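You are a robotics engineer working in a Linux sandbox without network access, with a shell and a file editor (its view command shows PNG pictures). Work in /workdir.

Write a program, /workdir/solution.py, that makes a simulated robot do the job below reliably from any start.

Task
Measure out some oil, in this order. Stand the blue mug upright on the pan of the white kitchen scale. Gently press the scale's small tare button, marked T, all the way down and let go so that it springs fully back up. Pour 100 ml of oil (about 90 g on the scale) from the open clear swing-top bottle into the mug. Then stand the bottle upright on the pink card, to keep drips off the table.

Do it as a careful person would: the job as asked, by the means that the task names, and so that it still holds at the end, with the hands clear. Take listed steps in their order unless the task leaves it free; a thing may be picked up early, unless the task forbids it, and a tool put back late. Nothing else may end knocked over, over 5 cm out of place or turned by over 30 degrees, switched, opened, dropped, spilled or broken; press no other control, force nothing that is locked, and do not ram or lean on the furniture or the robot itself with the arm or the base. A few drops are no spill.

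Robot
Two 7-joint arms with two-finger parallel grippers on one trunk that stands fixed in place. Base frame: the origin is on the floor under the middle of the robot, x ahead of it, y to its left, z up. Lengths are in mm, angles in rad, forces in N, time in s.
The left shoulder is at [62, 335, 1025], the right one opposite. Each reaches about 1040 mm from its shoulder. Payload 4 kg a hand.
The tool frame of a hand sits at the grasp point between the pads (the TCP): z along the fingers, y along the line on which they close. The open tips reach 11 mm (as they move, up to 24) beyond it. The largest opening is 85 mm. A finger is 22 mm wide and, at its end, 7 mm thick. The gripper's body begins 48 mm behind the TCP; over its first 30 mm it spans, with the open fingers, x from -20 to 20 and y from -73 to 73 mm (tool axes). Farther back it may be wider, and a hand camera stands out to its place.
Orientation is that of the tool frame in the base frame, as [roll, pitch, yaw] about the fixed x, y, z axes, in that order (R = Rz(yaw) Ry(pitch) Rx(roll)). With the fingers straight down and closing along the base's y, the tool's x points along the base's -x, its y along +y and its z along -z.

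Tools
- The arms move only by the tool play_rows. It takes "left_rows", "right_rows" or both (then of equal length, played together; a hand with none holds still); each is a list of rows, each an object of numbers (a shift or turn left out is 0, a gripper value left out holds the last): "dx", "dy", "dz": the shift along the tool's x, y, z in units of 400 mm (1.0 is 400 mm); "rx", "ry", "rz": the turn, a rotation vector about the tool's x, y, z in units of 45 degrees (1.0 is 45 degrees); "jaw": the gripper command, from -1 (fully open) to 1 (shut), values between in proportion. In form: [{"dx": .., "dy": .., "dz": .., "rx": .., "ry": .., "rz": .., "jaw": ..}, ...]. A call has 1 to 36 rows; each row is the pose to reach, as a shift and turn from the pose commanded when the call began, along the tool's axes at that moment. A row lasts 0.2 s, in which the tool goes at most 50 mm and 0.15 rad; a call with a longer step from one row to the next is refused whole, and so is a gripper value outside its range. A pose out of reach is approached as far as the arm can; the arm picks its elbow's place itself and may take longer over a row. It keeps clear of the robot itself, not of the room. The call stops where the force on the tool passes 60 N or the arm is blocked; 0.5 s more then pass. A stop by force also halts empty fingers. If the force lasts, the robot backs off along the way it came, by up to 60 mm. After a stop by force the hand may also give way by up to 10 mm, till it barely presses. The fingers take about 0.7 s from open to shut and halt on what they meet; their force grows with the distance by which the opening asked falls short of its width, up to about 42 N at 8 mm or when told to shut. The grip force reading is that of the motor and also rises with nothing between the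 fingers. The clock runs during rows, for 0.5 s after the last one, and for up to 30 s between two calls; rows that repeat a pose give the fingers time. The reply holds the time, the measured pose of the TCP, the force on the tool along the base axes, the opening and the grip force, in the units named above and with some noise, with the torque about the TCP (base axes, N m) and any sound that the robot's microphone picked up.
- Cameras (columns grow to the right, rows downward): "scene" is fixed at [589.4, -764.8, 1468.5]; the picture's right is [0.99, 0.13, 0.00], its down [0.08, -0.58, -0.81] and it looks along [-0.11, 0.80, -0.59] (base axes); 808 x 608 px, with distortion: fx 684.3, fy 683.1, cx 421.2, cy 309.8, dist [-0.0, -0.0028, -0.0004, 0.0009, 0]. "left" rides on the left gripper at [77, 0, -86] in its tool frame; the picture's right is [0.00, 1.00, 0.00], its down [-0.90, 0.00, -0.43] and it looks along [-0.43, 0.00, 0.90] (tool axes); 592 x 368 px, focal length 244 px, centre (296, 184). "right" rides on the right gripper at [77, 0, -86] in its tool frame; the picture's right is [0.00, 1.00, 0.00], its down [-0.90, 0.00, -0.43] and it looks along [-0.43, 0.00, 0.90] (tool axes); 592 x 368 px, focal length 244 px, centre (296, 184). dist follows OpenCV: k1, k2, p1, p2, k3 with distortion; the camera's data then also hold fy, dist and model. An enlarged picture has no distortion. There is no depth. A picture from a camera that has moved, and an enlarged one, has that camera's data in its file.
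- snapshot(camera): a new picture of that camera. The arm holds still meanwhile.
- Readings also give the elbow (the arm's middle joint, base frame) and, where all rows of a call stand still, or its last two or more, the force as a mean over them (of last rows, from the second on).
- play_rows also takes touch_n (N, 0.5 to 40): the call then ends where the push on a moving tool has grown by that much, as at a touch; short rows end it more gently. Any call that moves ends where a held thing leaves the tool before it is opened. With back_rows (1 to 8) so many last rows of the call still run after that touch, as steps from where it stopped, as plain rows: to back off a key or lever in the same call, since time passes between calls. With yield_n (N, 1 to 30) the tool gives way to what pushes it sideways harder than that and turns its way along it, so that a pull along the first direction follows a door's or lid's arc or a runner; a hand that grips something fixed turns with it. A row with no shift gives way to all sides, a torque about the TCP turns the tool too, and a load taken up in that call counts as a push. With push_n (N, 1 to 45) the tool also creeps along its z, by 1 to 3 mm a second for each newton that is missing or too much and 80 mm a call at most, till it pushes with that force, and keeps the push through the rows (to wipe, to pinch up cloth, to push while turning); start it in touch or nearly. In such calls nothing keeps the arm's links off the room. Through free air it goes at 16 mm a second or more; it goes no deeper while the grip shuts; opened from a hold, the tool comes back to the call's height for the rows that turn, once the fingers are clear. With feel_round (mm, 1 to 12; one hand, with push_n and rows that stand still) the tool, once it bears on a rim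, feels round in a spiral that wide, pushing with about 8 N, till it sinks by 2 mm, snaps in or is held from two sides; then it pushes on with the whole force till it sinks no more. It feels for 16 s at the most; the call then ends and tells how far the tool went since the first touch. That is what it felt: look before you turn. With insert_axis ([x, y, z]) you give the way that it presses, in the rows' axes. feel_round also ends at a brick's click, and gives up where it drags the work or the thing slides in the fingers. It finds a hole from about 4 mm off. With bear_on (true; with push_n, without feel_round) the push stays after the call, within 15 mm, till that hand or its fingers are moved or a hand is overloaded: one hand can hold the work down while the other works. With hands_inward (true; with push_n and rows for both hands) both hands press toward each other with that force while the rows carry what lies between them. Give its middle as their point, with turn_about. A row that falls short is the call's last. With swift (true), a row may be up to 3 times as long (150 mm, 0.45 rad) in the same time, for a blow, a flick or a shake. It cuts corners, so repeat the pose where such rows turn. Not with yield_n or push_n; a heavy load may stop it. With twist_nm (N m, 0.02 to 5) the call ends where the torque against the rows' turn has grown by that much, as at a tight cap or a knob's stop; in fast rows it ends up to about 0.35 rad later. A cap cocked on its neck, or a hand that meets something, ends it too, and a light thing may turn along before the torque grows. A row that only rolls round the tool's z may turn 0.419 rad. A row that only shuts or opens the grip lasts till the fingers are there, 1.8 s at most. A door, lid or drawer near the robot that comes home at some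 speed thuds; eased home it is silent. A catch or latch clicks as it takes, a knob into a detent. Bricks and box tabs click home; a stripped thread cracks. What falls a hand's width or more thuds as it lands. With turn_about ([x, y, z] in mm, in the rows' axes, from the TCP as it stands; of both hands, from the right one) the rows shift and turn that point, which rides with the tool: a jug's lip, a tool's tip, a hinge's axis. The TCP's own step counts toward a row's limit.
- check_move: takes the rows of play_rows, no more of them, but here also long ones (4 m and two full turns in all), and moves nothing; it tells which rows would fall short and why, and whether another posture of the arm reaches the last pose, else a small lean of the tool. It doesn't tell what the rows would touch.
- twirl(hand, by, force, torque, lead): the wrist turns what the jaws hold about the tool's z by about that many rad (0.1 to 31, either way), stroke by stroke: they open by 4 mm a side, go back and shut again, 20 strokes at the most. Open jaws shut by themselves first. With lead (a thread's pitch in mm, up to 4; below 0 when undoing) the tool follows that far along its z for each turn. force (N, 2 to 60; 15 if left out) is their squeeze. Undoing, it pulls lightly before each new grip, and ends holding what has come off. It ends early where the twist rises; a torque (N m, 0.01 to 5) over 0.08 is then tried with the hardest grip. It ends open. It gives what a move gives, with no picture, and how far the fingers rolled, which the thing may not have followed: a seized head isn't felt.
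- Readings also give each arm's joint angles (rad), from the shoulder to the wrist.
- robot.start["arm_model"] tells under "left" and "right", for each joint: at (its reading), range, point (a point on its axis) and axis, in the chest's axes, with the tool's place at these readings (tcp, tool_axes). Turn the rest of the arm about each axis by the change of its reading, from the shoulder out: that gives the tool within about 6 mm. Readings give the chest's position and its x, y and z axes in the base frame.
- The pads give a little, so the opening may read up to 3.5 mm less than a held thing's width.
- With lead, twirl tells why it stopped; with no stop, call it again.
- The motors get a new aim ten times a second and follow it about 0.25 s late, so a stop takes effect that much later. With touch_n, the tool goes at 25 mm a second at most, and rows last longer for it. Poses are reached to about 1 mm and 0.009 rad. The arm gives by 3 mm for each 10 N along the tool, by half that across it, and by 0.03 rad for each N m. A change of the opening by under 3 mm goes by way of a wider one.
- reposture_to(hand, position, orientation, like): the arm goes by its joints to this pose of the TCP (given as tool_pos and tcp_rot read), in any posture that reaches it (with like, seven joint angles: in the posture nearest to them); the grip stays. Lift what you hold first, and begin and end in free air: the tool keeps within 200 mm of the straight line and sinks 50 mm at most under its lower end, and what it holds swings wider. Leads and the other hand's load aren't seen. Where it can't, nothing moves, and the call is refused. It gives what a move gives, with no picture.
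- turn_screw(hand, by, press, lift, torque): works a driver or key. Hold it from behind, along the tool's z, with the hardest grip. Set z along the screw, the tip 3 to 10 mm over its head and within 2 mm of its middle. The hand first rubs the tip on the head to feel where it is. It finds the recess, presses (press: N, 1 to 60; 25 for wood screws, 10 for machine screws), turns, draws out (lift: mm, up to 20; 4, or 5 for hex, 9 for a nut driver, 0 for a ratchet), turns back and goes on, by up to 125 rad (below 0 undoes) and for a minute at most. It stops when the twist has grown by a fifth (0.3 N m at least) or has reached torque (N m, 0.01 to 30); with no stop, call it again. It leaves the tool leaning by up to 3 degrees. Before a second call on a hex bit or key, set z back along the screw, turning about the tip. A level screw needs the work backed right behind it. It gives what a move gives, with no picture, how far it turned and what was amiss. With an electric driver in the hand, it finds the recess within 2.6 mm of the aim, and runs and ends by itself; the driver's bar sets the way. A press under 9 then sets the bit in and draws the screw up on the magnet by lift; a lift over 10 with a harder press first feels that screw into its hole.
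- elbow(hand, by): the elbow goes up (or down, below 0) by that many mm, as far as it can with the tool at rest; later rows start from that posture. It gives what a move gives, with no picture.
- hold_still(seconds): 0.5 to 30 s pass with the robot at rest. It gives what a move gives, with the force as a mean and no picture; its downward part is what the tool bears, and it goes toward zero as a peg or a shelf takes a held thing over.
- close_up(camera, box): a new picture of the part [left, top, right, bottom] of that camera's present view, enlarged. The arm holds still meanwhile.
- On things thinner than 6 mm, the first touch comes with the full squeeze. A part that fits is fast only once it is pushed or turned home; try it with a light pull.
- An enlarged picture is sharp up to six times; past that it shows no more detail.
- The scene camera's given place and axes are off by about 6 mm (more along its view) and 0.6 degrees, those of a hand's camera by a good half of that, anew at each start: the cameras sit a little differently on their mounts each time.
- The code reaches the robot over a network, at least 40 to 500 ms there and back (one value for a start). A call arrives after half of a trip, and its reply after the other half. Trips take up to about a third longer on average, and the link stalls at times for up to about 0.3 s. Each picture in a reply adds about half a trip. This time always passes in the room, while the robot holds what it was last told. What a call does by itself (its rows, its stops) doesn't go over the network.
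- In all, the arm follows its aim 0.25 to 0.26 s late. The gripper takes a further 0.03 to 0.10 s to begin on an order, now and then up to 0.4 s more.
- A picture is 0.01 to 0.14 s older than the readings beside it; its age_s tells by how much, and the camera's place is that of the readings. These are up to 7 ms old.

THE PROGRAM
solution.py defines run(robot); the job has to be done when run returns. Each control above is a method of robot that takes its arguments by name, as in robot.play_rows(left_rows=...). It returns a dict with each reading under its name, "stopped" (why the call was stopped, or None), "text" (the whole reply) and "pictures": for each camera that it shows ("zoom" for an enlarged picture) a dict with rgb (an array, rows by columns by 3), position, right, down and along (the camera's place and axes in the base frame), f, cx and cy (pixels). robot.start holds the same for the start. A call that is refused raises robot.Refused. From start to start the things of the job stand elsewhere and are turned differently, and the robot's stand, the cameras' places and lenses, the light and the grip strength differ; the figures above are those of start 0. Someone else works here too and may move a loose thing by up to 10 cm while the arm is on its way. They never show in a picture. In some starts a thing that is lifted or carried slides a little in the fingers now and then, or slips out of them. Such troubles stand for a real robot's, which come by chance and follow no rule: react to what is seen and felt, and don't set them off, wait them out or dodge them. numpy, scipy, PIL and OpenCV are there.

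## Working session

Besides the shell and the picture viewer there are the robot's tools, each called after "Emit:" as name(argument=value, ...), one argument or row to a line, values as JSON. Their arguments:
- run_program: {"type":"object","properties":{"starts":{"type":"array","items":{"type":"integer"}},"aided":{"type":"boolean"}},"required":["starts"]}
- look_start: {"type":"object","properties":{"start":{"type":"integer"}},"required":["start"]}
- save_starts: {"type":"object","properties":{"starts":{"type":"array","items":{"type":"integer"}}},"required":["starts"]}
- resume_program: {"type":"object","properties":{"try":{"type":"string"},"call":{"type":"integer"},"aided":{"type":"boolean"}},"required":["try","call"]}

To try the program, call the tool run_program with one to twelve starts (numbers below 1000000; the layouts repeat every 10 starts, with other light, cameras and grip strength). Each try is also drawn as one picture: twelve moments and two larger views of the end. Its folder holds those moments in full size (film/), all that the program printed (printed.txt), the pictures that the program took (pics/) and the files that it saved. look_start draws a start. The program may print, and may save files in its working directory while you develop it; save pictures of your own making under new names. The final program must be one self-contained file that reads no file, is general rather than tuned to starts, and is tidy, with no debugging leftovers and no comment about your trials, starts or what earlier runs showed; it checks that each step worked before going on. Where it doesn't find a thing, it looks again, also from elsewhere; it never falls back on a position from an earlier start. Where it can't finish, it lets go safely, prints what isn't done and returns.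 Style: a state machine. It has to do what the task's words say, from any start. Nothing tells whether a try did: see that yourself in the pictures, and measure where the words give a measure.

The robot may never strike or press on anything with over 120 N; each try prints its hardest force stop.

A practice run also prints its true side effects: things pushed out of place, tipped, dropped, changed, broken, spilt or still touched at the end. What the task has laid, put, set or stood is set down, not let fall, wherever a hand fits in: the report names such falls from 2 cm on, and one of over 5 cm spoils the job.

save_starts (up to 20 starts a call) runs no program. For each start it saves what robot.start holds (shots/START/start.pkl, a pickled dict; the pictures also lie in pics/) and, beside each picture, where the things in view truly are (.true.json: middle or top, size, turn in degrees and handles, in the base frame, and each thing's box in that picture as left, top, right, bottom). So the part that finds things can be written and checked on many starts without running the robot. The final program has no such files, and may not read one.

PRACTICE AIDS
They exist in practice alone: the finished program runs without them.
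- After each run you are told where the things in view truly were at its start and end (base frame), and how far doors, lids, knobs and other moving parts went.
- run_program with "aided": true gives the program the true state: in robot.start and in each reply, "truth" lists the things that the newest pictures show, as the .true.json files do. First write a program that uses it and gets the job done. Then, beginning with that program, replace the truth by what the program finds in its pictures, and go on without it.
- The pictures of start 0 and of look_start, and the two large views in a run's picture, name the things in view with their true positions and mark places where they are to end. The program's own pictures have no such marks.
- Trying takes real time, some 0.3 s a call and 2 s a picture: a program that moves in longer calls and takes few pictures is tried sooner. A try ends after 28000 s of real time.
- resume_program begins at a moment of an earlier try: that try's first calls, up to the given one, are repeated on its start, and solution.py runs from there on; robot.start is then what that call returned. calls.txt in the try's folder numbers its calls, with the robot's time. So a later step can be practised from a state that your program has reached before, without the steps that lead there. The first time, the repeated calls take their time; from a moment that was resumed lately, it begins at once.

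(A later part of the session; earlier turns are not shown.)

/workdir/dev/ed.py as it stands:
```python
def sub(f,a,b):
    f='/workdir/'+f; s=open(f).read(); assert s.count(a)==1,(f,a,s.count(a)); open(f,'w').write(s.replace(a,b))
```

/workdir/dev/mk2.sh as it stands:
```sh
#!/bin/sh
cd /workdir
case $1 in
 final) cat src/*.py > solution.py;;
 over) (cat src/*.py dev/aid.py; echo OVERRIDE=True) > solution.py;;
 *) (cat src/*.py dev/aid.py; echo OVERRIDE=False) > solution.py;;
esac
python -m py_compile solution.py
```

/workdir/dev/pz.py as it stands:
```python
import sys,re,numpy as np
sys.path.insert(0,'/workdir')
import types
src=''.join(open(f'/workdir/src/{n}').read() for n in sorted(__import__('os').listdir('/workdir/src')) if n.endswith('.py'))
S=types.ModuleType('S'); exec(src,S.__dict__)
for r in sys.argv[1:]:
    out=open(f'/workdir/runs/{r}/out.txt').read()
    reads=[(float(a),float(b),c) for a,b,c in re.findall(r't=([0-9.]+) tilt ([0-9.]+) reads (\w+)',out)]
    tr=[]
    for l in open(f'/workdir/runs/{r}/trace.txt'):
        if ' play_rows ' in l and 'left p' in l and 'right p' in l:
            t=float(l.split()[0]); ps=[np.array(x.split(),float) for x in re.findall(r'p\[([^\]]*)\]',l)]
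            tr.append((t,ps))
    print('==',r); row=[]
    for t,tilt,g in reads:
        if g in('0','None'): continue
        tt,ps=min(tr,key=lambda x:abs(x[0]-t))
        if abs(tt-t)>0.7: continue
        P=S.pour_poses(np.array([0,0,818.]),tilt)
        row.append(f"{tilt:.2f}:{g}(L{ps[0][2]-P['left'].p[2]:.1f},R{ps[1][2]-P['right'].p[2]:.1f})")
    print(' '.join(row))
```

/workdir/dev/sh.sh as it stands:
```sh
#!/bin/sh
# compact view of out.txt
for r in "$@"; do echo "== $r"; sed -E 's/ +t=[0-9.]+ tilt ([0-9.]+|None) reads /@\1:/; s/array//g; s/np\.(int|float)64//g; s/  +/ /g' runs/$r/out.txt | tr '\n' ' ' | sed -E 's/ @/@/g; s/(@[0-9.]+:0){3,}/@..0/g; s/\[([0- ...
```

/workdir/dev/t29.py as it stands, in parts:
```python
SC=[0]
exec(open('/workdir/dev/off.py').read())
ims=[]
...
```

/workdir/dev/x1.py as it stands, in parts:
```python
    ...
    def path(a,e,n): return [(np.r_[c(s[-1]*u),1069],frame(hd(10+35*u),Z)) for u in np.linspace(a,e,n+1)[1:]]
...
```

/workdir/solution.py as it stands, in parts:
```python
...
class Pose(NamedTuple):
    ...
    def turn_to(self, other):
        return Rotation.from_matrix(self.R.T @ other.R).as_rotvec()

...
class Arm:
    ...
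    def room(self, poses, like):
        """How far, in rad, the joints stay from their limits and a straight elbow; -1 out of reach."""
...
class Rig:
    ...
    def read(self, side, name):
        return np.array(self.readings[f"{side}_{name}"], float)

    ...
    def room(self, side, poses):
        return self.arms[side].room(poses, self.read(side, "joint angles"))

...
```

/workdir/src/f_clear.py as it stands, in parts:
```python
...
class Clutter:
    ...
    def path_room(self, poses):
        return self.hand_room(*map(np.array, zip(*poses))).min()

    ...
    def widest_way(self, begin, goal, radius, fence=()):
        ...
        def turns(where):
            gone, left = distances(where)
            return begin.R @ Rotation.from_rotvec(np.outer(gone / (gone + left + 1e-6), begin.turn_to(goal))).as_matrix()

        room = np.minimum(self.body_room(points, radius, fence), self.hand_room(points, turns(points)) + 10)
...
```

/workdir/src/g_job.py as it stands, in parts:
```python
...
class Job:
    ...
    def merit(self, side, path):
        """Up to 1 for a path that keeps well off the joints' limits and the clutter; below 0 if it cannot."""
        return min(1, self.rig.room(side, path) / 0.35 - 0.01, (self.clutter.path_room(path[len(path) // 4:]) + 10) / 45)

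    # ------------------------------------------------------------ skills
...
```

Emit:
run_program(
  starts=[70,71,77,73,75],
  aided=true,
)

```text
start 70: the program ran to its end; ended at 517 s after 268 calls; force stops 0; side effects: none; picture: runs/024_start70/film.png
truly, at the start (base frame, mm): mug middle [422.0, -268.0, 847.0], turned 123.0 degrees; kitchen scale pan top [618.0, 100.0, 818.0], turned -90.0 degrees; kitchen scale tare button middle [514.0, 45.0, 819.0], slid to -0.0 (shut 0.0, open 2.0); swing-top bottle middle [809.0, -47.0, 930.0], turned 7.0 degrees; order card middle [572.0, -176.0, 800.0], turned -26.0 degrees; kitchen scale middle [600.0, 100.0, 809.0], turned -90.0 degrees; bottle stopper middle [782.0, -21.0, 996.0], turned to 115.0 degrees (shut 0.0, open 115.0); wire lever middle [824.0, -62.0, 1017.0], turned to 0.1 degrees (shut 34.0, open 0.0); dropper cap middle [705.0, -203.0, 875.0], turned -117.0 degrees; dropper cap middle [733.0, -178.0, 875.0], turned -134.0 degrees; bottle cap middle [707.0, -245.0, 913.0], turned 3.0 degrees; dropper bottle middle [705.0, -203.0, 853.0], turned -117.0 degrees
truly, at the end (base frame, mm): mug middle [637.0, 95.0, 865.0], turned -6.0 degrees; kitchen scale tare button middle [514.0, 45.0, 819.0], slid to -0.0 (shut 0.0, open 2.0); swing-top bottle middle [573.0, -181.0, 930.0], turned 7.0 degrees; order card middle [572.0, -176.0, 800.0], turned -26.0 degrees; bottle stopper middle [547.0, -155.0, 996.0], turned to 115.0 degrees (shut 0.0, open 115.0); wire lever middle [588.0, -196.0, 1017.0], turned to 2.1 degrees (shut 34.0, open 0.0); candle snuffer middle [548.0, 530.0, 818.0], turned 2.0 degrees; stone mortar middle [540.0, 680.0, 838.0], turned -90.0 degrees
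truly, parts that move: kitchen scale tare button slides from 0 (shut) to 2 (open) mm: -0 at the start, -0 to 2 on the way, -0 at the end; bottle stopper turns from 0 (shut) to 115 (open) degrees: 115 at the start, 115 to 115 on the way, 115 at the end; wire lever turns from 34 (shut) to 0 (open) degrees: 0.1 at the start, 0.1 to 2.1 on the way, 2.1 at the end; tool drawer slides from 0 (shut) to 310 (open) mm: 0 at the start, 0 to 0 on the way, 0 at the end
Done: 90 g of oil are in the mug, and the bottle stands on the card.

start 71: the program ran to its end; ended at 503 s after 282 calls; force stops 0; side effects: none; picture: runs/024_start71/film.png
truly, at the start (base frame, mm): mug middle [459.0, -182.0, 847.0], turned 114.0 degrees; kitchen scale pan top [568.0, 150.0, 818.0], turned -90.0 degrees; kitchen scale tare button middle [464.0, 95.0, 819.0], slid to -0.0 (shut 0.0, open 2.0); swing-top bottle middle [893.0, -123.0, 930.0], turned 15.0 degrees; order card middle [601.0, -9.0, 800.0], turned 15.0 degrees; bottle cap middle [657.0, -195.0, 913.0], turned 3.0 degrees; dropper cap middle [655.0, -153.0, 875.0], turned -117.0 degrees; dropper cap middle [683.0, -127.0, 875.0], turned -134.0 degrees; bottle cap middle [703.0, -251.0, 913.0], turned 162.0 degrees; oil bottle middle [657.0, -195.0, 863.0], turned 3.0 degrees; dropper cap middle [695.0, -170.0, 875.0], turned 73.0 degrees; bottle cap middle [697.0, -209.0, 894.0], turned 108.0 degrees; dropper bottle middle [655.0, -153.0, 853.0], turned -117.0 degrees; oil bottle middle [732.0, -152.0, 904.0], turned -161.0 degrees; dropper bottle middle [683.0, -127.0, 853.0], turned -134.0 degrees; dropper bottle middle [695.0, -170.0, 853.0], turned 73.0 degrees
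truly, at the end (base frame, mm): mug middle [576.0, 134.0, 865.0], turned -73.0 degrees; kitchen scale pan top [568.0, 150.0, 818.0], turned -90.0 degrees; kitchen scale tare button middle [464.0, 95.0, 819.0], slid to -0.0 (shut 0.0, open 2.0); swing-top bottle middle [599.0, -5.0, 930.0], turned 27.0 degrees; order card middle [601.0, -9.0, 800.0], turned 15.0 degrees; bottle stopper middle [565.0, 11.0, 996.0], turned to 115.0 degrees (shut 0.0, open 115.0); wire lever middle [618.0, -14.0, 1017.0], turned to 2.2 degrees (shut 34.0, open 0.0); bottle cap middle [657.0, -195.0, 913.0], turned 3.0 degrees; dropper cap middle [655.0, -153.0, 875.0], turned -117.0 degrees
truly, parts that move: kitchen scale tare button slides from 0 (shut) to 2 (open) mm: -0 at the start, -0 to 2 on the way, -0 at the end; bottle stopper turns from 0 (shut) to 115 (open) degrees: 115 at the start, 115 to 115 on the way, 115 at the end; lavender jar clasp turns from 184 (shut) to 9 (open) degrees: 9 at the start, 9 to 9 on the way, 9 at the end; wire lever turns from 34 (shut) to 0 (open) degrees: 0.1 at the start, 0.1 to 2.2 on the way, 2.2 at the end; rose jar clasp turns from 184 (shut) to 9 (open) degrees: 9 at the start, 9 to 9 on the way, 9 at the end; tool drawer slides from 0 (shut) to 310 (open) mm: 0 at the start, 0 to 0 on the way, 0 at the end; lavender jar lid turns from 0 (shut) to 200 (open) degrees: 200 at the start, 200 to 200 on the way, 200 at the end
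   stop: stopped in row 23 (right hand): the held thing left the tool; the commanded pose is now the measured one
Trouble in bring_mug: what the right hand held has slipped out of it
Done: 90 g of oil are in the mug, and the bottle stands on the card.

start 77: the program ran to its end; ended at 424 s after 236 calls; force stops 0; side effects: none; picture: runs/024_start77/film.png
truly, at the start (base frame, mm): mug middle [466.0, -382.0, 847.0], turned -14.0 degrees; kitchen scale pan top [568.0, 50.0, 818.0], turned -90.0 degrees; kitchen scale tare button middle [464.0, -5.0, 819.0], slid to -0.0 (shut 0.0, open 2.0); swing-top bottle middle [822.0, -116.0, 930.0], turned -10.0 degrees; order card middle [514.0, -213.0, 800.0], turned 51.0 degrees; kitchen scale middle [550.0, 50.0, 809.0], turned -90.0 degrees; bottle cap middle [657.0, -295.0, 913.0], turned 3.0 degrees; dropper cap middle [655.0, -253.0, 875.0], turned -117.0 degrees; bottle stopper middle [804.0, -83.0, 996.0], turned to 115.0 degrees (shut 0.0, open 115.0); dropper cap middle [683.0, -228.0, 875.0], turned -134.0 degrees; dropper cap middle [695.0, -270.0, 875.0], turned 73.0 degrees; oil bottle middle [657.0, -295.0, 863.0], turned 3.0 degrees; bottle cap middle [703.0, -351.0, 913.0], turned 162.0 degrees; bottle cap middle [697.0, -309.0, 894.0], turned 108.0 degrees; dropper bottle middle [655.0, -253.0, 853.0], turned -117.0 degrees; wire lever middle [832.0, -135.0, 1017.0], turned to 0.1 degrees (shut 34.0, open 0.0)
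truly, at the end (base frame, mm): mug middle [587.0, 57.0, 865.0], turned 20.0 degrees; kitchen scale pan top [568.0, 50.0, 818.0], turned -90.0 degrees; kitchen scale tare button middle [464.0, -5.0, 819.0], slid to -0.0 (shut 0.0, open 2.0); swing-top bottle middle [521.0, -213.0, 930.0], turned -54.0 degrees; order card middle [514.0, -213.0, 800.0], turned 51.0 degrees; wire lever middle [516.0, -233.0, 1017.0], turned to 1.9 degrees (shut 34.0, open 0.0); bottle stopper middle [532.0, -177.0, 996.0], turned to 115.0 degrees (shut 0.0, open 115.0)
truly, parts that move: kitchen scale tare button slides from 0 (shut) to 2 (open) mm: -0 at the start, -0 to 2 on the way, -0 at the end; bottle stopper turns from 0 (shut) to 115 (open) degrees: 115 at the start, 115 to 115 on the way, 115 at the end; wire lever turns from 34 (shut) to 0 (open) degrees: 0.1 at the start, 0.1 to 1.9 on the way, 1.9 at the end; tool drawer slides from 0 (shut) to 310 (open) mm: 0 at the start, 0 to 0 on the way, 0 at the end
Done: 90 g of oil are in the mug, and the bottle stands on the card.

start 73: the program ran to its end; ended at 413 s after 278 calls; force stops 0; side effects: none; picture: runs/024_start73/film.png
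truly, at the start (base frame, mm): mug middle [474.0, -185.0, 847.0], turned 115.0 degrees; kitchen scale pan top [618.0, 100.0, 818.0], turned -90.0 degrees; kitchen scale tare button middle [514.0, 45.0, 819.0], slid to -0.0 (shut 0.0, open 2.0); swing-top bottle middle [934.0, -161.0, 930.0], turned -177.0 degrees; order card middle [720.0, -70.0, 800.0], turned 0.0 degrees; kitchen scale middle [600.0, 100.0, 809.0], turned -90.0 degrees; bottle cap middle [707.0, -245.0, 913.0], turned 3.0 degrees; dropper cap middle [705.0, -203.0, 875.0], turned -117.0 degrees
truly, at the end (base frame, mm): mug middle [623.0, 80.0, 865.0], turned -74.0 degrees; kitchen scale tare button middle [514.0, 45.0, 819.0], slid to -0.0 (shut 0.0, open 2.0); swing-top bottle middle [711.0, -66.0, 930.0], turned -163.0 degrees; order card middle [711.0, -72.0, 800.0], turned 3.0 degrees; wire lever middle [694.0, -54.0, 1017.0], turned to 3.1 degrees (shut 34.0, open 0.0); bottle stopper middle [742.0, -88.0, 996.0], turned to 115.0 degrees (shut 0.0, open 115.0); candle snuffer middle [548.0, 530.0, 818.0], turned 2.0 degrees; bottle cap middle [707.0, -245.0, 913.0], turned 3.0 degrees; dropper cap middle [705.0, -203.0, 875.0], turned -117.0 degrees; dropper cap middle [733.0, -177.0, 875.0], turned -134.0 degrees; dropper cap middle [745.0, -220.0, 875.0], turned 73.0 degrees; bottle cap middle [753.0, -301.0, 913.0], turned 162.0 degrees; bottle cap middle [747.0, -259.0, 894.0], turned 108.0 degrees; oil bottle middle [782.0, -202.0, 904.0], turned -161.0 degrees; oil bottle middle [707.0, -245.0, 863.0], turned 3.0 degrees; dropper bottle middle [705.0, -203.0, 853.0], turned -117.0 degrees
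truly, parts that move: kitchen scale tare button slides from 0 (shut) to 2 (open) mm: -0 at the start, -0 to 2 on the way, -0 at the end; wire lever turns from 34 (shut) to 0 (open) degrees: 0.1 at the start, 0.1 to 3.1 on the way, 3.1 at the end; bottle stopper turns from 0 (shut) to 115 (open) degrees: 115 at the start, 114.2 to 115 on the way, 115 at the end; tool drawer slides from 0 (shut) to 310 (open) mm: 0 at the start, 0 to 0 on the way, 0 at the end; lavender jar lid turns from 0 (shut) to 200 (open) degrees: 200 at the start, 200 to 200 on the way, 200 at the end; lavender jar clasp turns from 184 (shut) to 9 (open) degrees: 9 at the start, 9 to 9 on the way, 9 at the end
Done: 90 g of oil are in the mug, and the bottle stands on the card.

start 75: the program ran to its end; ended at 441 s after 235 calls; force stops 0; side effects: none; picture: runs/024_start75/film.png
truly, at the start (base frame, mm): mug middle [516.0, -292.0, 847.0], turned 40.0 degrees; kitchen scale pan top [568.0, 50.0, 818.0], turned -90.0 degrees; kitchen scale tare button middle [464.0, -5.0, 819.0], slid to -0.0 (shut 0.0, open 2.0); swing-top bottle middle [934.0, -217.0, 930.0], turned 129.0 degrees; order card middle [670.0, -120.0, 800.0], turned 0.0 degrees; bottle cap middle [657.0, -295.0, 913.0], turned 3.0 degrees; bottle cap middle [703.0, -351.0, 913.0], turned 162.0 degrees; kitchen scale middle [550.0, 50.0, 809.0], turned -90.0 degrees; dropper cap middle [655.0, -253.0, 875.0], turned -117.0 degrees; lemon sign middle [744.0, -440.0, 928.0], turned -84.0 degrees; bottle cap middle [697.0, -309.0, 894.0], turned 108.0 degrees; oil bottle middle [657.0, -295.0, 863.0], turned 3.0 degrees; dropper cap middle [695.0, -270.0, 875.0], turned 73.0 degrees; rose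 jar clasp middle [703.0, -538.0, 910.0], turned to 9.0 degrees (shut 184.0, open 9.0); dropper cap middle [683.0, -228.0, 875.0], turned -134.0 degrees; oil bottle middle [703.0, -351.0, 863.0], turned 162.0 degrees
truly, at the end (base frame, mm): mug middle [580.0, 56.0, 865.0], turned 26.0 degrees; kitchen scale tare button middle [464.0, -5.0, 819.0], slid to -0.0 (shut 0.0, open 2.0); swing-top bottle middle [674.0, -117.0, 930.0], turned 110.0 degrees; order card middle [670.0, -120.0, 800.0], turned 0.0 degrees; bottle stopper middle [653.0, -149.0, 996.0], turned to 115.0 degrees (shut 0.0, open 115.0); wire lever middle [685.0, -100.0, 1017.0], turned to 3.1 degrees (shut 34.0, open 0.0); candle snuffer middle [498.0, 480.0, 818.0], turned 2.0 degrees; bottle cap middle [657.0, -295.0, 913.0], turned 3.0 degrees; dropper cap middle [655.0, -253.0, 875.0], turned -117.0 degrees; dropper cap middle [683.0, -228.0, 875.0], turned -134.0 degrees; stone mortar middle [490.0, 630.0, 838.0], turned -90.0 degrees; dropper cap middle [695.0, -270.0, 875.0], turned 73.0 degrees; bottle cap middle [697.0, -309.0, 894.0], turned 108.0 degrees; bottle cap middle [703.0, -351.0, 913.0], turned 162.0 degrees; oil bottle middle [732.0, -253.0, 904.0], turned -161.0 degrees; dropper bottle middle [655.0, -253.0, 853.0], turned -117.0 degrees
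truly, parts that move: kitchen scale tare button slides from 0 (shut) to 2 (open) mm: -0 at the start, -0 to 2 on the way, -0 at the end; rose jar clasp turns from 184 (shut) to 9 (open) degrees: 9 at the start, 9 to 9 on the way, 9 at the end; wire lever turns from 34 (shut) to 0 (open) degrees: 0.1 at the start, 0.1 to 3.1 on the way, 3.1 at the end; bottle stopper turns from 0 (shut) to 115 (open) degrees: 115 at the start, 114 to 115 on the way, 115 at the end; tool drawer slides from 0 (shut) to 310 (open) mm: 0 at the start, 0 to 0 on the way, 0 at the end; lavender jar clasp turns from 184 (shut) to 9 (open) degrees: 9 at the start, 9 to 9 on the way, 9 at the end; lavender jar lid turns from 0 (shut) to 200 (open) degrees: 200 at the start, 200 to 200 on the way, 200 at the end
Done: 90 g of oil are in the mug, and the bottle stands on the card.
```

```bash
cd /workdir && sh dev/sh.sh 024_start73 024_start71 | cut -c1-700; python dev/pz.py 024_start70 024_start71 024_start73 024_start75 024_start77 | sed -E 's/\(L[^,]*,R/(/g'
```

```text
== 024_start73

[0] survey  cal [-1.6 -0.6 2.6] [1. 1. 1.]  cal [-2. -0.2 -1.4] [1. 1. 1.]  scale 14 (([ 0., -3., 0.]), 0.0) true [600. 100. 818.]  mug 14 None 0.0 true [ 482. -202.2 800. ] 115.0  mug 14 (([-1.8, -1. , 0. ]), -1) 0.96 true [ 482. -202.2 800. ] 115.0  bottle 14 [ 1.2 -4.1 0. ] 0.81 true [ 934. -161. 800.] 0  card 14 [ 1. -3. 0.] true [720. -70. 800.] 
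[34] take_mug  merits [-2.87, -2.87, -2.87, -2.87, -2.87, 1.0, -2.87, 1.0]  choose_mug_grasp [-91, (80)]  mug 1 (([-0.9, 1.2, 0. ]), -1) 1.0 true [ 482. -202.2 800. ] 115.0  mug 1 (([-0.5, 0.8, 0. ]), -1) 1.0 true [ 482. -202.2 800. ] 115.0 
[67] bring_mug  scale 1 (([-1., -3., 0.]), 0.0) true [600. 100. 818.]  slid 0.5 
[87] place_mug  scale 1 (([-1., -3., 0.]), 0.0) true [600. 100. 818.]  slid 0.6  mug 1 (([ 1.8, -0.8, 0. ]), -1) 0.93 true [617.8 98.3 818. ] -74.0 
[110] tare@None:0 
[140] take_bottle  merits [0.77, 0.95, 0.55, 0.82, 0.21, 0.75, -0.6, 0.74]  choose_neck_grasp [10]  bottle 1 [ 0.3 -2.3 0. ] 1.0 true [ 934. -161. 800.] 0  bottle 1 [ 1.4 -0.1 0. ] 1.0 true [ 934. -161. 800.] 0 
[163] hand_over  merits [1, 1, 1, 1, 1, 1, 1, 1]  choose_place [([779.5, 14.5, 800. ]), 20]  slid 5.4 
[184] take_bottle  merits [1.0, 1.0, 1.0, 1.0, 0.82, -2.87, 0.75, -2.87]  choose_neck_grasp [-60]  bottle 1 [0.5 0.2 0. ] 0.85 true [783. 15. 800.] 0  bottle 1 [ 0.9 -0.1 0. ] 0.86 true [783. 15. 800.] 0 
[213] bring_bottle  slid 5.4 
[237] take_bottle  merits [1.0, 1.0, 1.0, 1.0, 0.61, 0.49, -0.0, -2.87]  choose_neck_grasp [-60]  bottle 1 [-0.4 -1.9 0. ] 1.0 true [563. 309. 800.] 0  bottle 1 [0.3 0.9 0. ] 0.92 true [563. 309. 800.] 0 
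[254] bring_bottle  slid 0.6 
[264] prop_bottle  mug 1 (([ 0.5, -0.2, 0. ]), -4) 0.97 true [617.8 98.3 818. ] -74.0 
[287] weigh@74.0:0@74.0:0 
[291] pour@..0@87.8:3@87.93:11@87.62:17@87.42:21@87.43:23@87.65:25@87.86:26@87.61:33@87.64:36@87.75:37@88.06:39@88.27:41@88.49:44@88.63:49@88.58:53@88.59:57@88.63:61@88.64:64@88.77:67@88.86:70@88.94:74@88.82:77@88.76:80@88.69:82@88.67:83@88.72:84@88.76:85@88.79:86@88.8:88@88.69:89@88.69:90@88.68:91@88.68:92@88.67:93 
[348] weigh@81.67:90@81.67:90 
[352] right_bottle 
[370] place_bottle  card 1 [ 0. -2. 0.] true [711. -72. 800.]  card 1 [-1. 0. 0.] true [711. -72. 800.]  merits [1.0, 1.0, 0.59, 1.0, 0.39, 1.0, 0.35, 0.03]  choose_place [([710., -64., 800.]), -60]  slid 13.7  bottle 1 [-0.3 -2.7 0. ] 0.9 true [711. -66. 800.] 0  card 1 [1. 2. 0.] true [711. -72. 800.] Done: 90 g of oil are in the mug, and the bottle stands on the card. 
== 024_start71

[0] survey  cal [-1.6 3.2 -3. ] [0.9 1. 1.1]  cal [-2.4 0.4 7. ] [1. 1. 1.]  scale 14 (([1., 1., 0.]), 0.0) true [550. 150. 818.]  mug 14 None 0.0 true [ 466.7 -199.4 800. ] 114.0  mug 14 (([-0.5, 3.1, 0. ]), 3) 0.93 true [ 466.7 -199.4 800. ] 114.0  bottle 14 [-3.7 3.8 0. ] 0.67 true [ 893. -123. 800.] 0  card 14 [0. 2. 0.] true [601. -9. 800.] 
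[40] take_mug  merits [-2.87, -2.87, -2.87, -2.87, -2.87, 1.0, -2.87, 1.0]  choose_mug_grasp [-88, (80)]  mug 1 (([-0.7, 1.4, 0. ]), 0) 1.0 true [ 466.7 -199.4 800. ] 114.0  mug 1 (([-1.8, 1.1, 0. ]), 0) 1.0 true [ 466.7 -199.4 800. ] 114.0 
[76] bring_mug  scale 1 (([1., 2., 0.]), 0.0) true [550. 150. 818.]  stop: stopped in row 23 (right hand): the held thing left the tool; the commanded pose is now the measured one Trouble in bring_mug: what the right hand held has slipped out of it 
[82] let_go 
[87] survey  scale 14 (([2., 0., 0.]), 0.0) true [550. 150. 818.]  mug 14 None 0.0 true [ 518.7 -123.4 800. ] -169.0  mug 14 (([-1.9, 1. , 0. ]), -2) 0.91 true [ 518.7 -123.4 800. ] -169.0  bottle 14 [-2.1 -0.9 0. ] 0.66 true [ 893. -123. 800.] 0  card 14 [2. 1. 0.] true [601. -9. 800.] 
[114] take_mug  merits [-2.87, -2.87, -2.87, 0.21, -2.87, 1.0, 1.0, 1.0]  choose_mug_grasp [-16, (80)]  mug 1 (([-3. , -0.7, 0. ]), -2) 1.0 true [ 518.7 -123.4 800. ] -169.0  mug 1 (([-2.3, -1. , 0. ]), 1) 1.0 true [ 518.7 -123.4 800. ] -169.0 
[146] bring_mug  scale 1 (([1., 2., 0.]), -0.7) true [550. 150. 818.]  slid 1.6 
[164] place_mug  scale 1 (([1., 1., 0.]), 0.0) true [550. 150. 818.]  slid 1.1  mug 1 (([0.9, 0.1, 0. ]), -2) 0.61 true [570.4 152.2 818. ] -73.0 
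[189] tare@None:0 
[226] take_bottle  merits [0.44, 0.69, 0.24, 0.96, -0.12, 0.96, -0.75, 0.89]  choose_neck_grasp [0]  bottle 1 [1.2 1.6 0. ] 0.96 true [ 893. -123. 800.] 0  bottle 1 [-0.3 -0.9 0. ] 0.94 true [ 893. -123. 800.] 0 
[251] hand_over  merits [1.0, 1.0, 0.99, 1.0, 1.0, 1.0, 1.0, 1.0]  choose_place [([731. , 65.5, 800. ]), 20]  slid 2.1 
[274] take_bottle  merits [1.0, 1.0, 0.94, 1.0, -2.87, 0.81, -2.87, -2.87]  choose_neck_grasp [-60]  bottle 1 [ 1.6 -1.1 0. ] 0.85 true [739. 71. 800.] 0  bottle 1 [ 2.7 -3.1 0. ] 0.87 true [739. 71. 800.] 0 
[308] bring_bottle  slid -0.5 
[327] prop_bottle  mug 1 (([ 4.4, -0.8, 0. ]), -2) 0.9 true [570.4 152.2 818. ] -73.0 
[353] weigh@74.0:0@74.0:0 
[359] pour@..0@87.59:7@87.72:10@87.93:12@88.22:14@87.96:24@88.01:25@88.34:26@88.68:30@88.85:38@88.74:44@88.76:50@88.8:54@88.95:59@89.01:62@89.22:63@89.57:67@89.7:75@89.45:81@89.22:86@89.0:89@88.9:90@88.93:91@88.96:93 
[430] weigh@81.96:90@81.96:90 
[435] right_bottle 
[454] place_bottle  card 1 [-2. 0. 0.] true [601. -9. 800.]  card 1 [-3. 2. 0.] true [601. -9. 800.]  merits [0.81, 1.0, 0.23, 1.0, -2.87, 1.0, -2.87, 1.0]  choose_place [([598., -7., 800.]), -70]  slid 1.2  bottle 1 [ 3.2 -4.2 0. ] 0.97 true [599. -5. 800.] 0  card 1 [-1. 4. 0.] true [601. -9. 800.] Done: 90 g of oil are in the mug, and the bottle stands on the card. 
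== 024_start70
84.24:3(-5.7) 84.54:4(-7.9) 84.89:6(-6.0) 85.18:10(-7.2) 85.36:14(-5.3) 85.55:21(-5.8) 85.54:28(-5.9) 85.55:33(-5.4) 85.67:38(-7.1) 85.80:41(-6.0) 86.02:47(-6.4) 86.09:53(-6.0) 86.14:58(-6.7) 86.26:63(-6.2) 86.43:70(-6.4) 86.35:77(-5.4) 86.20:83(-5.4) 86.01:85(-4.7) 86.02:87(-4.9) 86.00:89(-5.2) 85.98:91(-5.6) 85.95:93(-5.8)
== 024_start71
87.59:7(-9.0) 87.72:10(-10.7) 87.93:12(-11.3) 88.22:14(-11.0) 87.96:24(-10.1) 88.01:25(-9.9) 88.34:26(-9.7) 88.68:30(-8.9) 88.85:38(-10.8) 88.74:44(-10.1) 88.76:50(-10.0) 88.80:54(-9.8) 88.95:59(-10.4) 89.01:62(-11.1) 89.22:63(-10.2) 89.57:67(-8.9) 89.70:75(-9.1) 89.45:81(-8.3) 89.22:86(-7.5) 89.00:89(-8.8) 88.90:90(-8.1) 88.93:91(-8.0) 88.96:93(-7.9)
== 024_start73
87.80:3(-12.4) 87.93:11(-12.5) 87.62:17(-11.2) 87.42:21(-11.7) 87.43:23(-11.8) 87.65:25(-12.4) 87.86:26(-12.8) 87.61:33(-11.1) 87.64:36(-11.3) 87.75:37(-11.2) 88.06:39(-11.8) 88.27:41(-12.2) 88.49:44(-11.7) 88.63:49(-12.2) 88.58:53(-11.9) 88.59:57(-11.8) 88.63:61(-12.0) 88.64:64(-12.0) 88.77:67(-12.0) 88.86:70(-11.9) 88.94:74(-12.2) 88.82:77(-11.7) 88.76:80(-11.5) 88.69:82(-11.9) 88.67:83(-11.8) 88.72:84(-11.7) 88.76:85(-11.7) 88.79:86(-11.6) 88.80:88(-11.6) 88.69:89(-11.2) 88.69:90(-11.2) 88.68:91(-11.3) 88.68:92(-11.3) 88.67:93(-11.3)
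== 024_start75
86.00:5(-9.5) 86.12:12(-9.6) 86.16:17(-9.6) 86.28:19(-9.4) 86.57:25(-9.1) 86.64:34(-9.4) 86.57:40(-9.1) 86.64:45(-9.2) 86.76:49(-9.5) 86.94:51(-9.3) 87.23:54(-9.1) 87.47:60(-9.5) 87.54:67(-9.6) 87.53:72(-9.6) 87.57:76(-9.3) 87.60:80(-8.5) 87.57:83(-8.5) 87.55:86(-8.4) 87.49:88(-8.2) 87.46:91(-8.4) 87.38:93(-8.7)
== 024_start77
85.78:17(-4.7) 85.70:19(-4.0) 85.98:21(-4.8) 86.26:24(-4.4) 86.47:27(-3.6) 86.68:35(-4.4) 86.57:42(-3.9) 86.53:46(-3.8) 86.69:50(-3.9) 86.82:54(-4.1) 86.98:60(-3.5) 87.00:65(-4.0) 87.11:68(-4.4) 87.30:69(-4.7) 87.60:72(-4.4) 87.72:76(-4.5) 87.76:81(-4.2) 87.62:86(-3.5) 87.43:90(-3.6) 87.26:92(-3.7) 87.22:93(-3.6)
```

View /workdir/runs/024_start73/film.png

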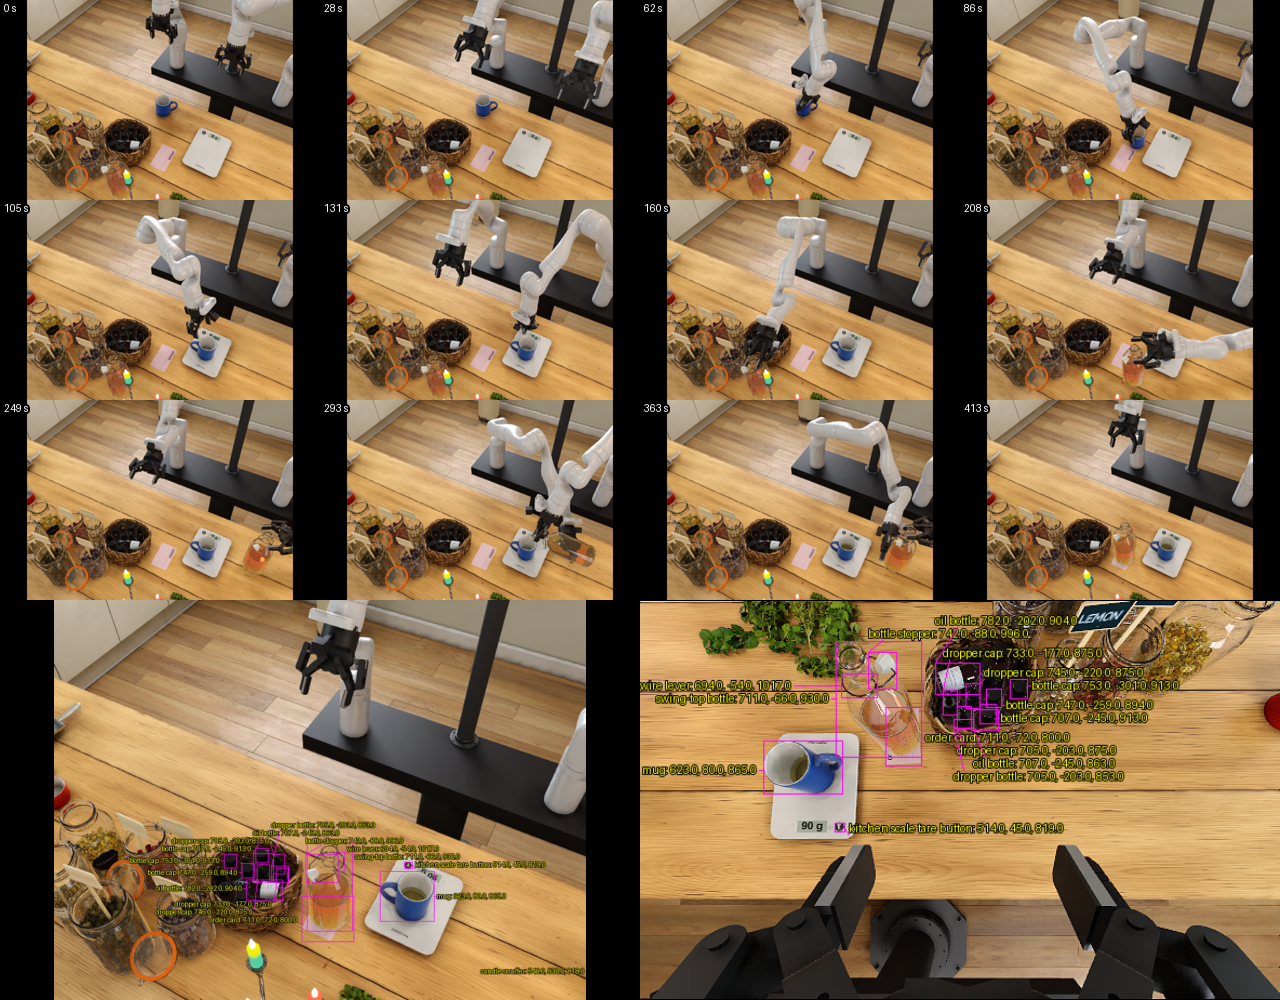

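```bash
cd /workdir && cat > tmp/e.py <<'E'
import sys; sys.path.insert(0,'/workdir/dev')
from ed import sub
sub('src/f_clear.py',"""            return begin.R @ Rotation.from_rotvec(np.outer(gone / (gone + left + 1e-6), begin.turn_to(goal))).as_matrix()
""","""            share = gone / (gone + left + 1e-6)
            return begin.R @ Rotation.from_rotvec(np.outer(share, begin.turn_to(goal))).as_matrix()
""")
sub('src/g_job.py',"""        return min(1, self.rig.room(side, path) / 0.35 - 0.01, (self.clutter.path_room(path[len(path) // 4:]) + 10) / 45)
""","""        joints, hand = self.rig.room(side, path), self.clutter.path_room(path[len(path) // 4:])
        return min(1, joints / 0.35 - 0.01, (hand + 10) / 45)
""")
E
python tmp/e.py && sh dev/mk2.sh final && awk 'length>118{print FILENAME": "FNR": "length}' solution.py; cat > dev/unused.py <<'E'
import ast,re,collections
s=open('/workdir/solution.py').read(); t=ast.parse(s)
names=collections.Counter(re.findall(r'[A-Za-z_]\w*',s))
for n in ast.walk(t):
    if isinstance(n,(ast.FunctionDef,ast.ClassDef)) and names[n.name]<2: print('def',n.name)
    if isinstance(n,ast.Name) and isinstance(n.ctx,ast.Store) and names[n.id]<2: print('name',n.id)
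    if isinstance(n,ast.alias) and names[(n.asname or n.name).split('.')[-1]]<2: print('import',n.name)
    if isinstance(n,ast.Attribute) and isinstance(n.ctx,ast.Store) and names[n.attr]<2: print('attr',n.attr)
    if isinstance(n,ast.FunctionDef):
        body=ast.get_source_segment(s,n)
        c=collections.Counter(re.findall(r'[A-Za-z_]\w*',body))
        for a in n.args.args:
            if a.arg!='self' and c[a.arg]<2: print('arg',n.name,a.arg)
        for m in ast.walk(n):
            if isinstance(m,ast.Name) and isinstance(m.ctx,ast.Store) and m.id!='_' and c[m.id]<2: print('local',n.name,m.id)
E
python dev/unused.py; wc solution.py; grep -n "open(\|print(" solution.py
```

```text
solution.py: 576: 120
solution.py: 969: 119
solution.py: 1164: 120
 1326  7120 63040 solution.py
880:                print(f"Trouble in {name}: {trouble}")
1140:        print(f"Done: {self.grams} g of oil are in the mug, and the bottle stands on the card.")
1147:        print("Not done:", "; ".join(name for name, done in steps.items() if not done) or "the last check")
1322:                print(f"Trouble while letting go: {trouble}")
```

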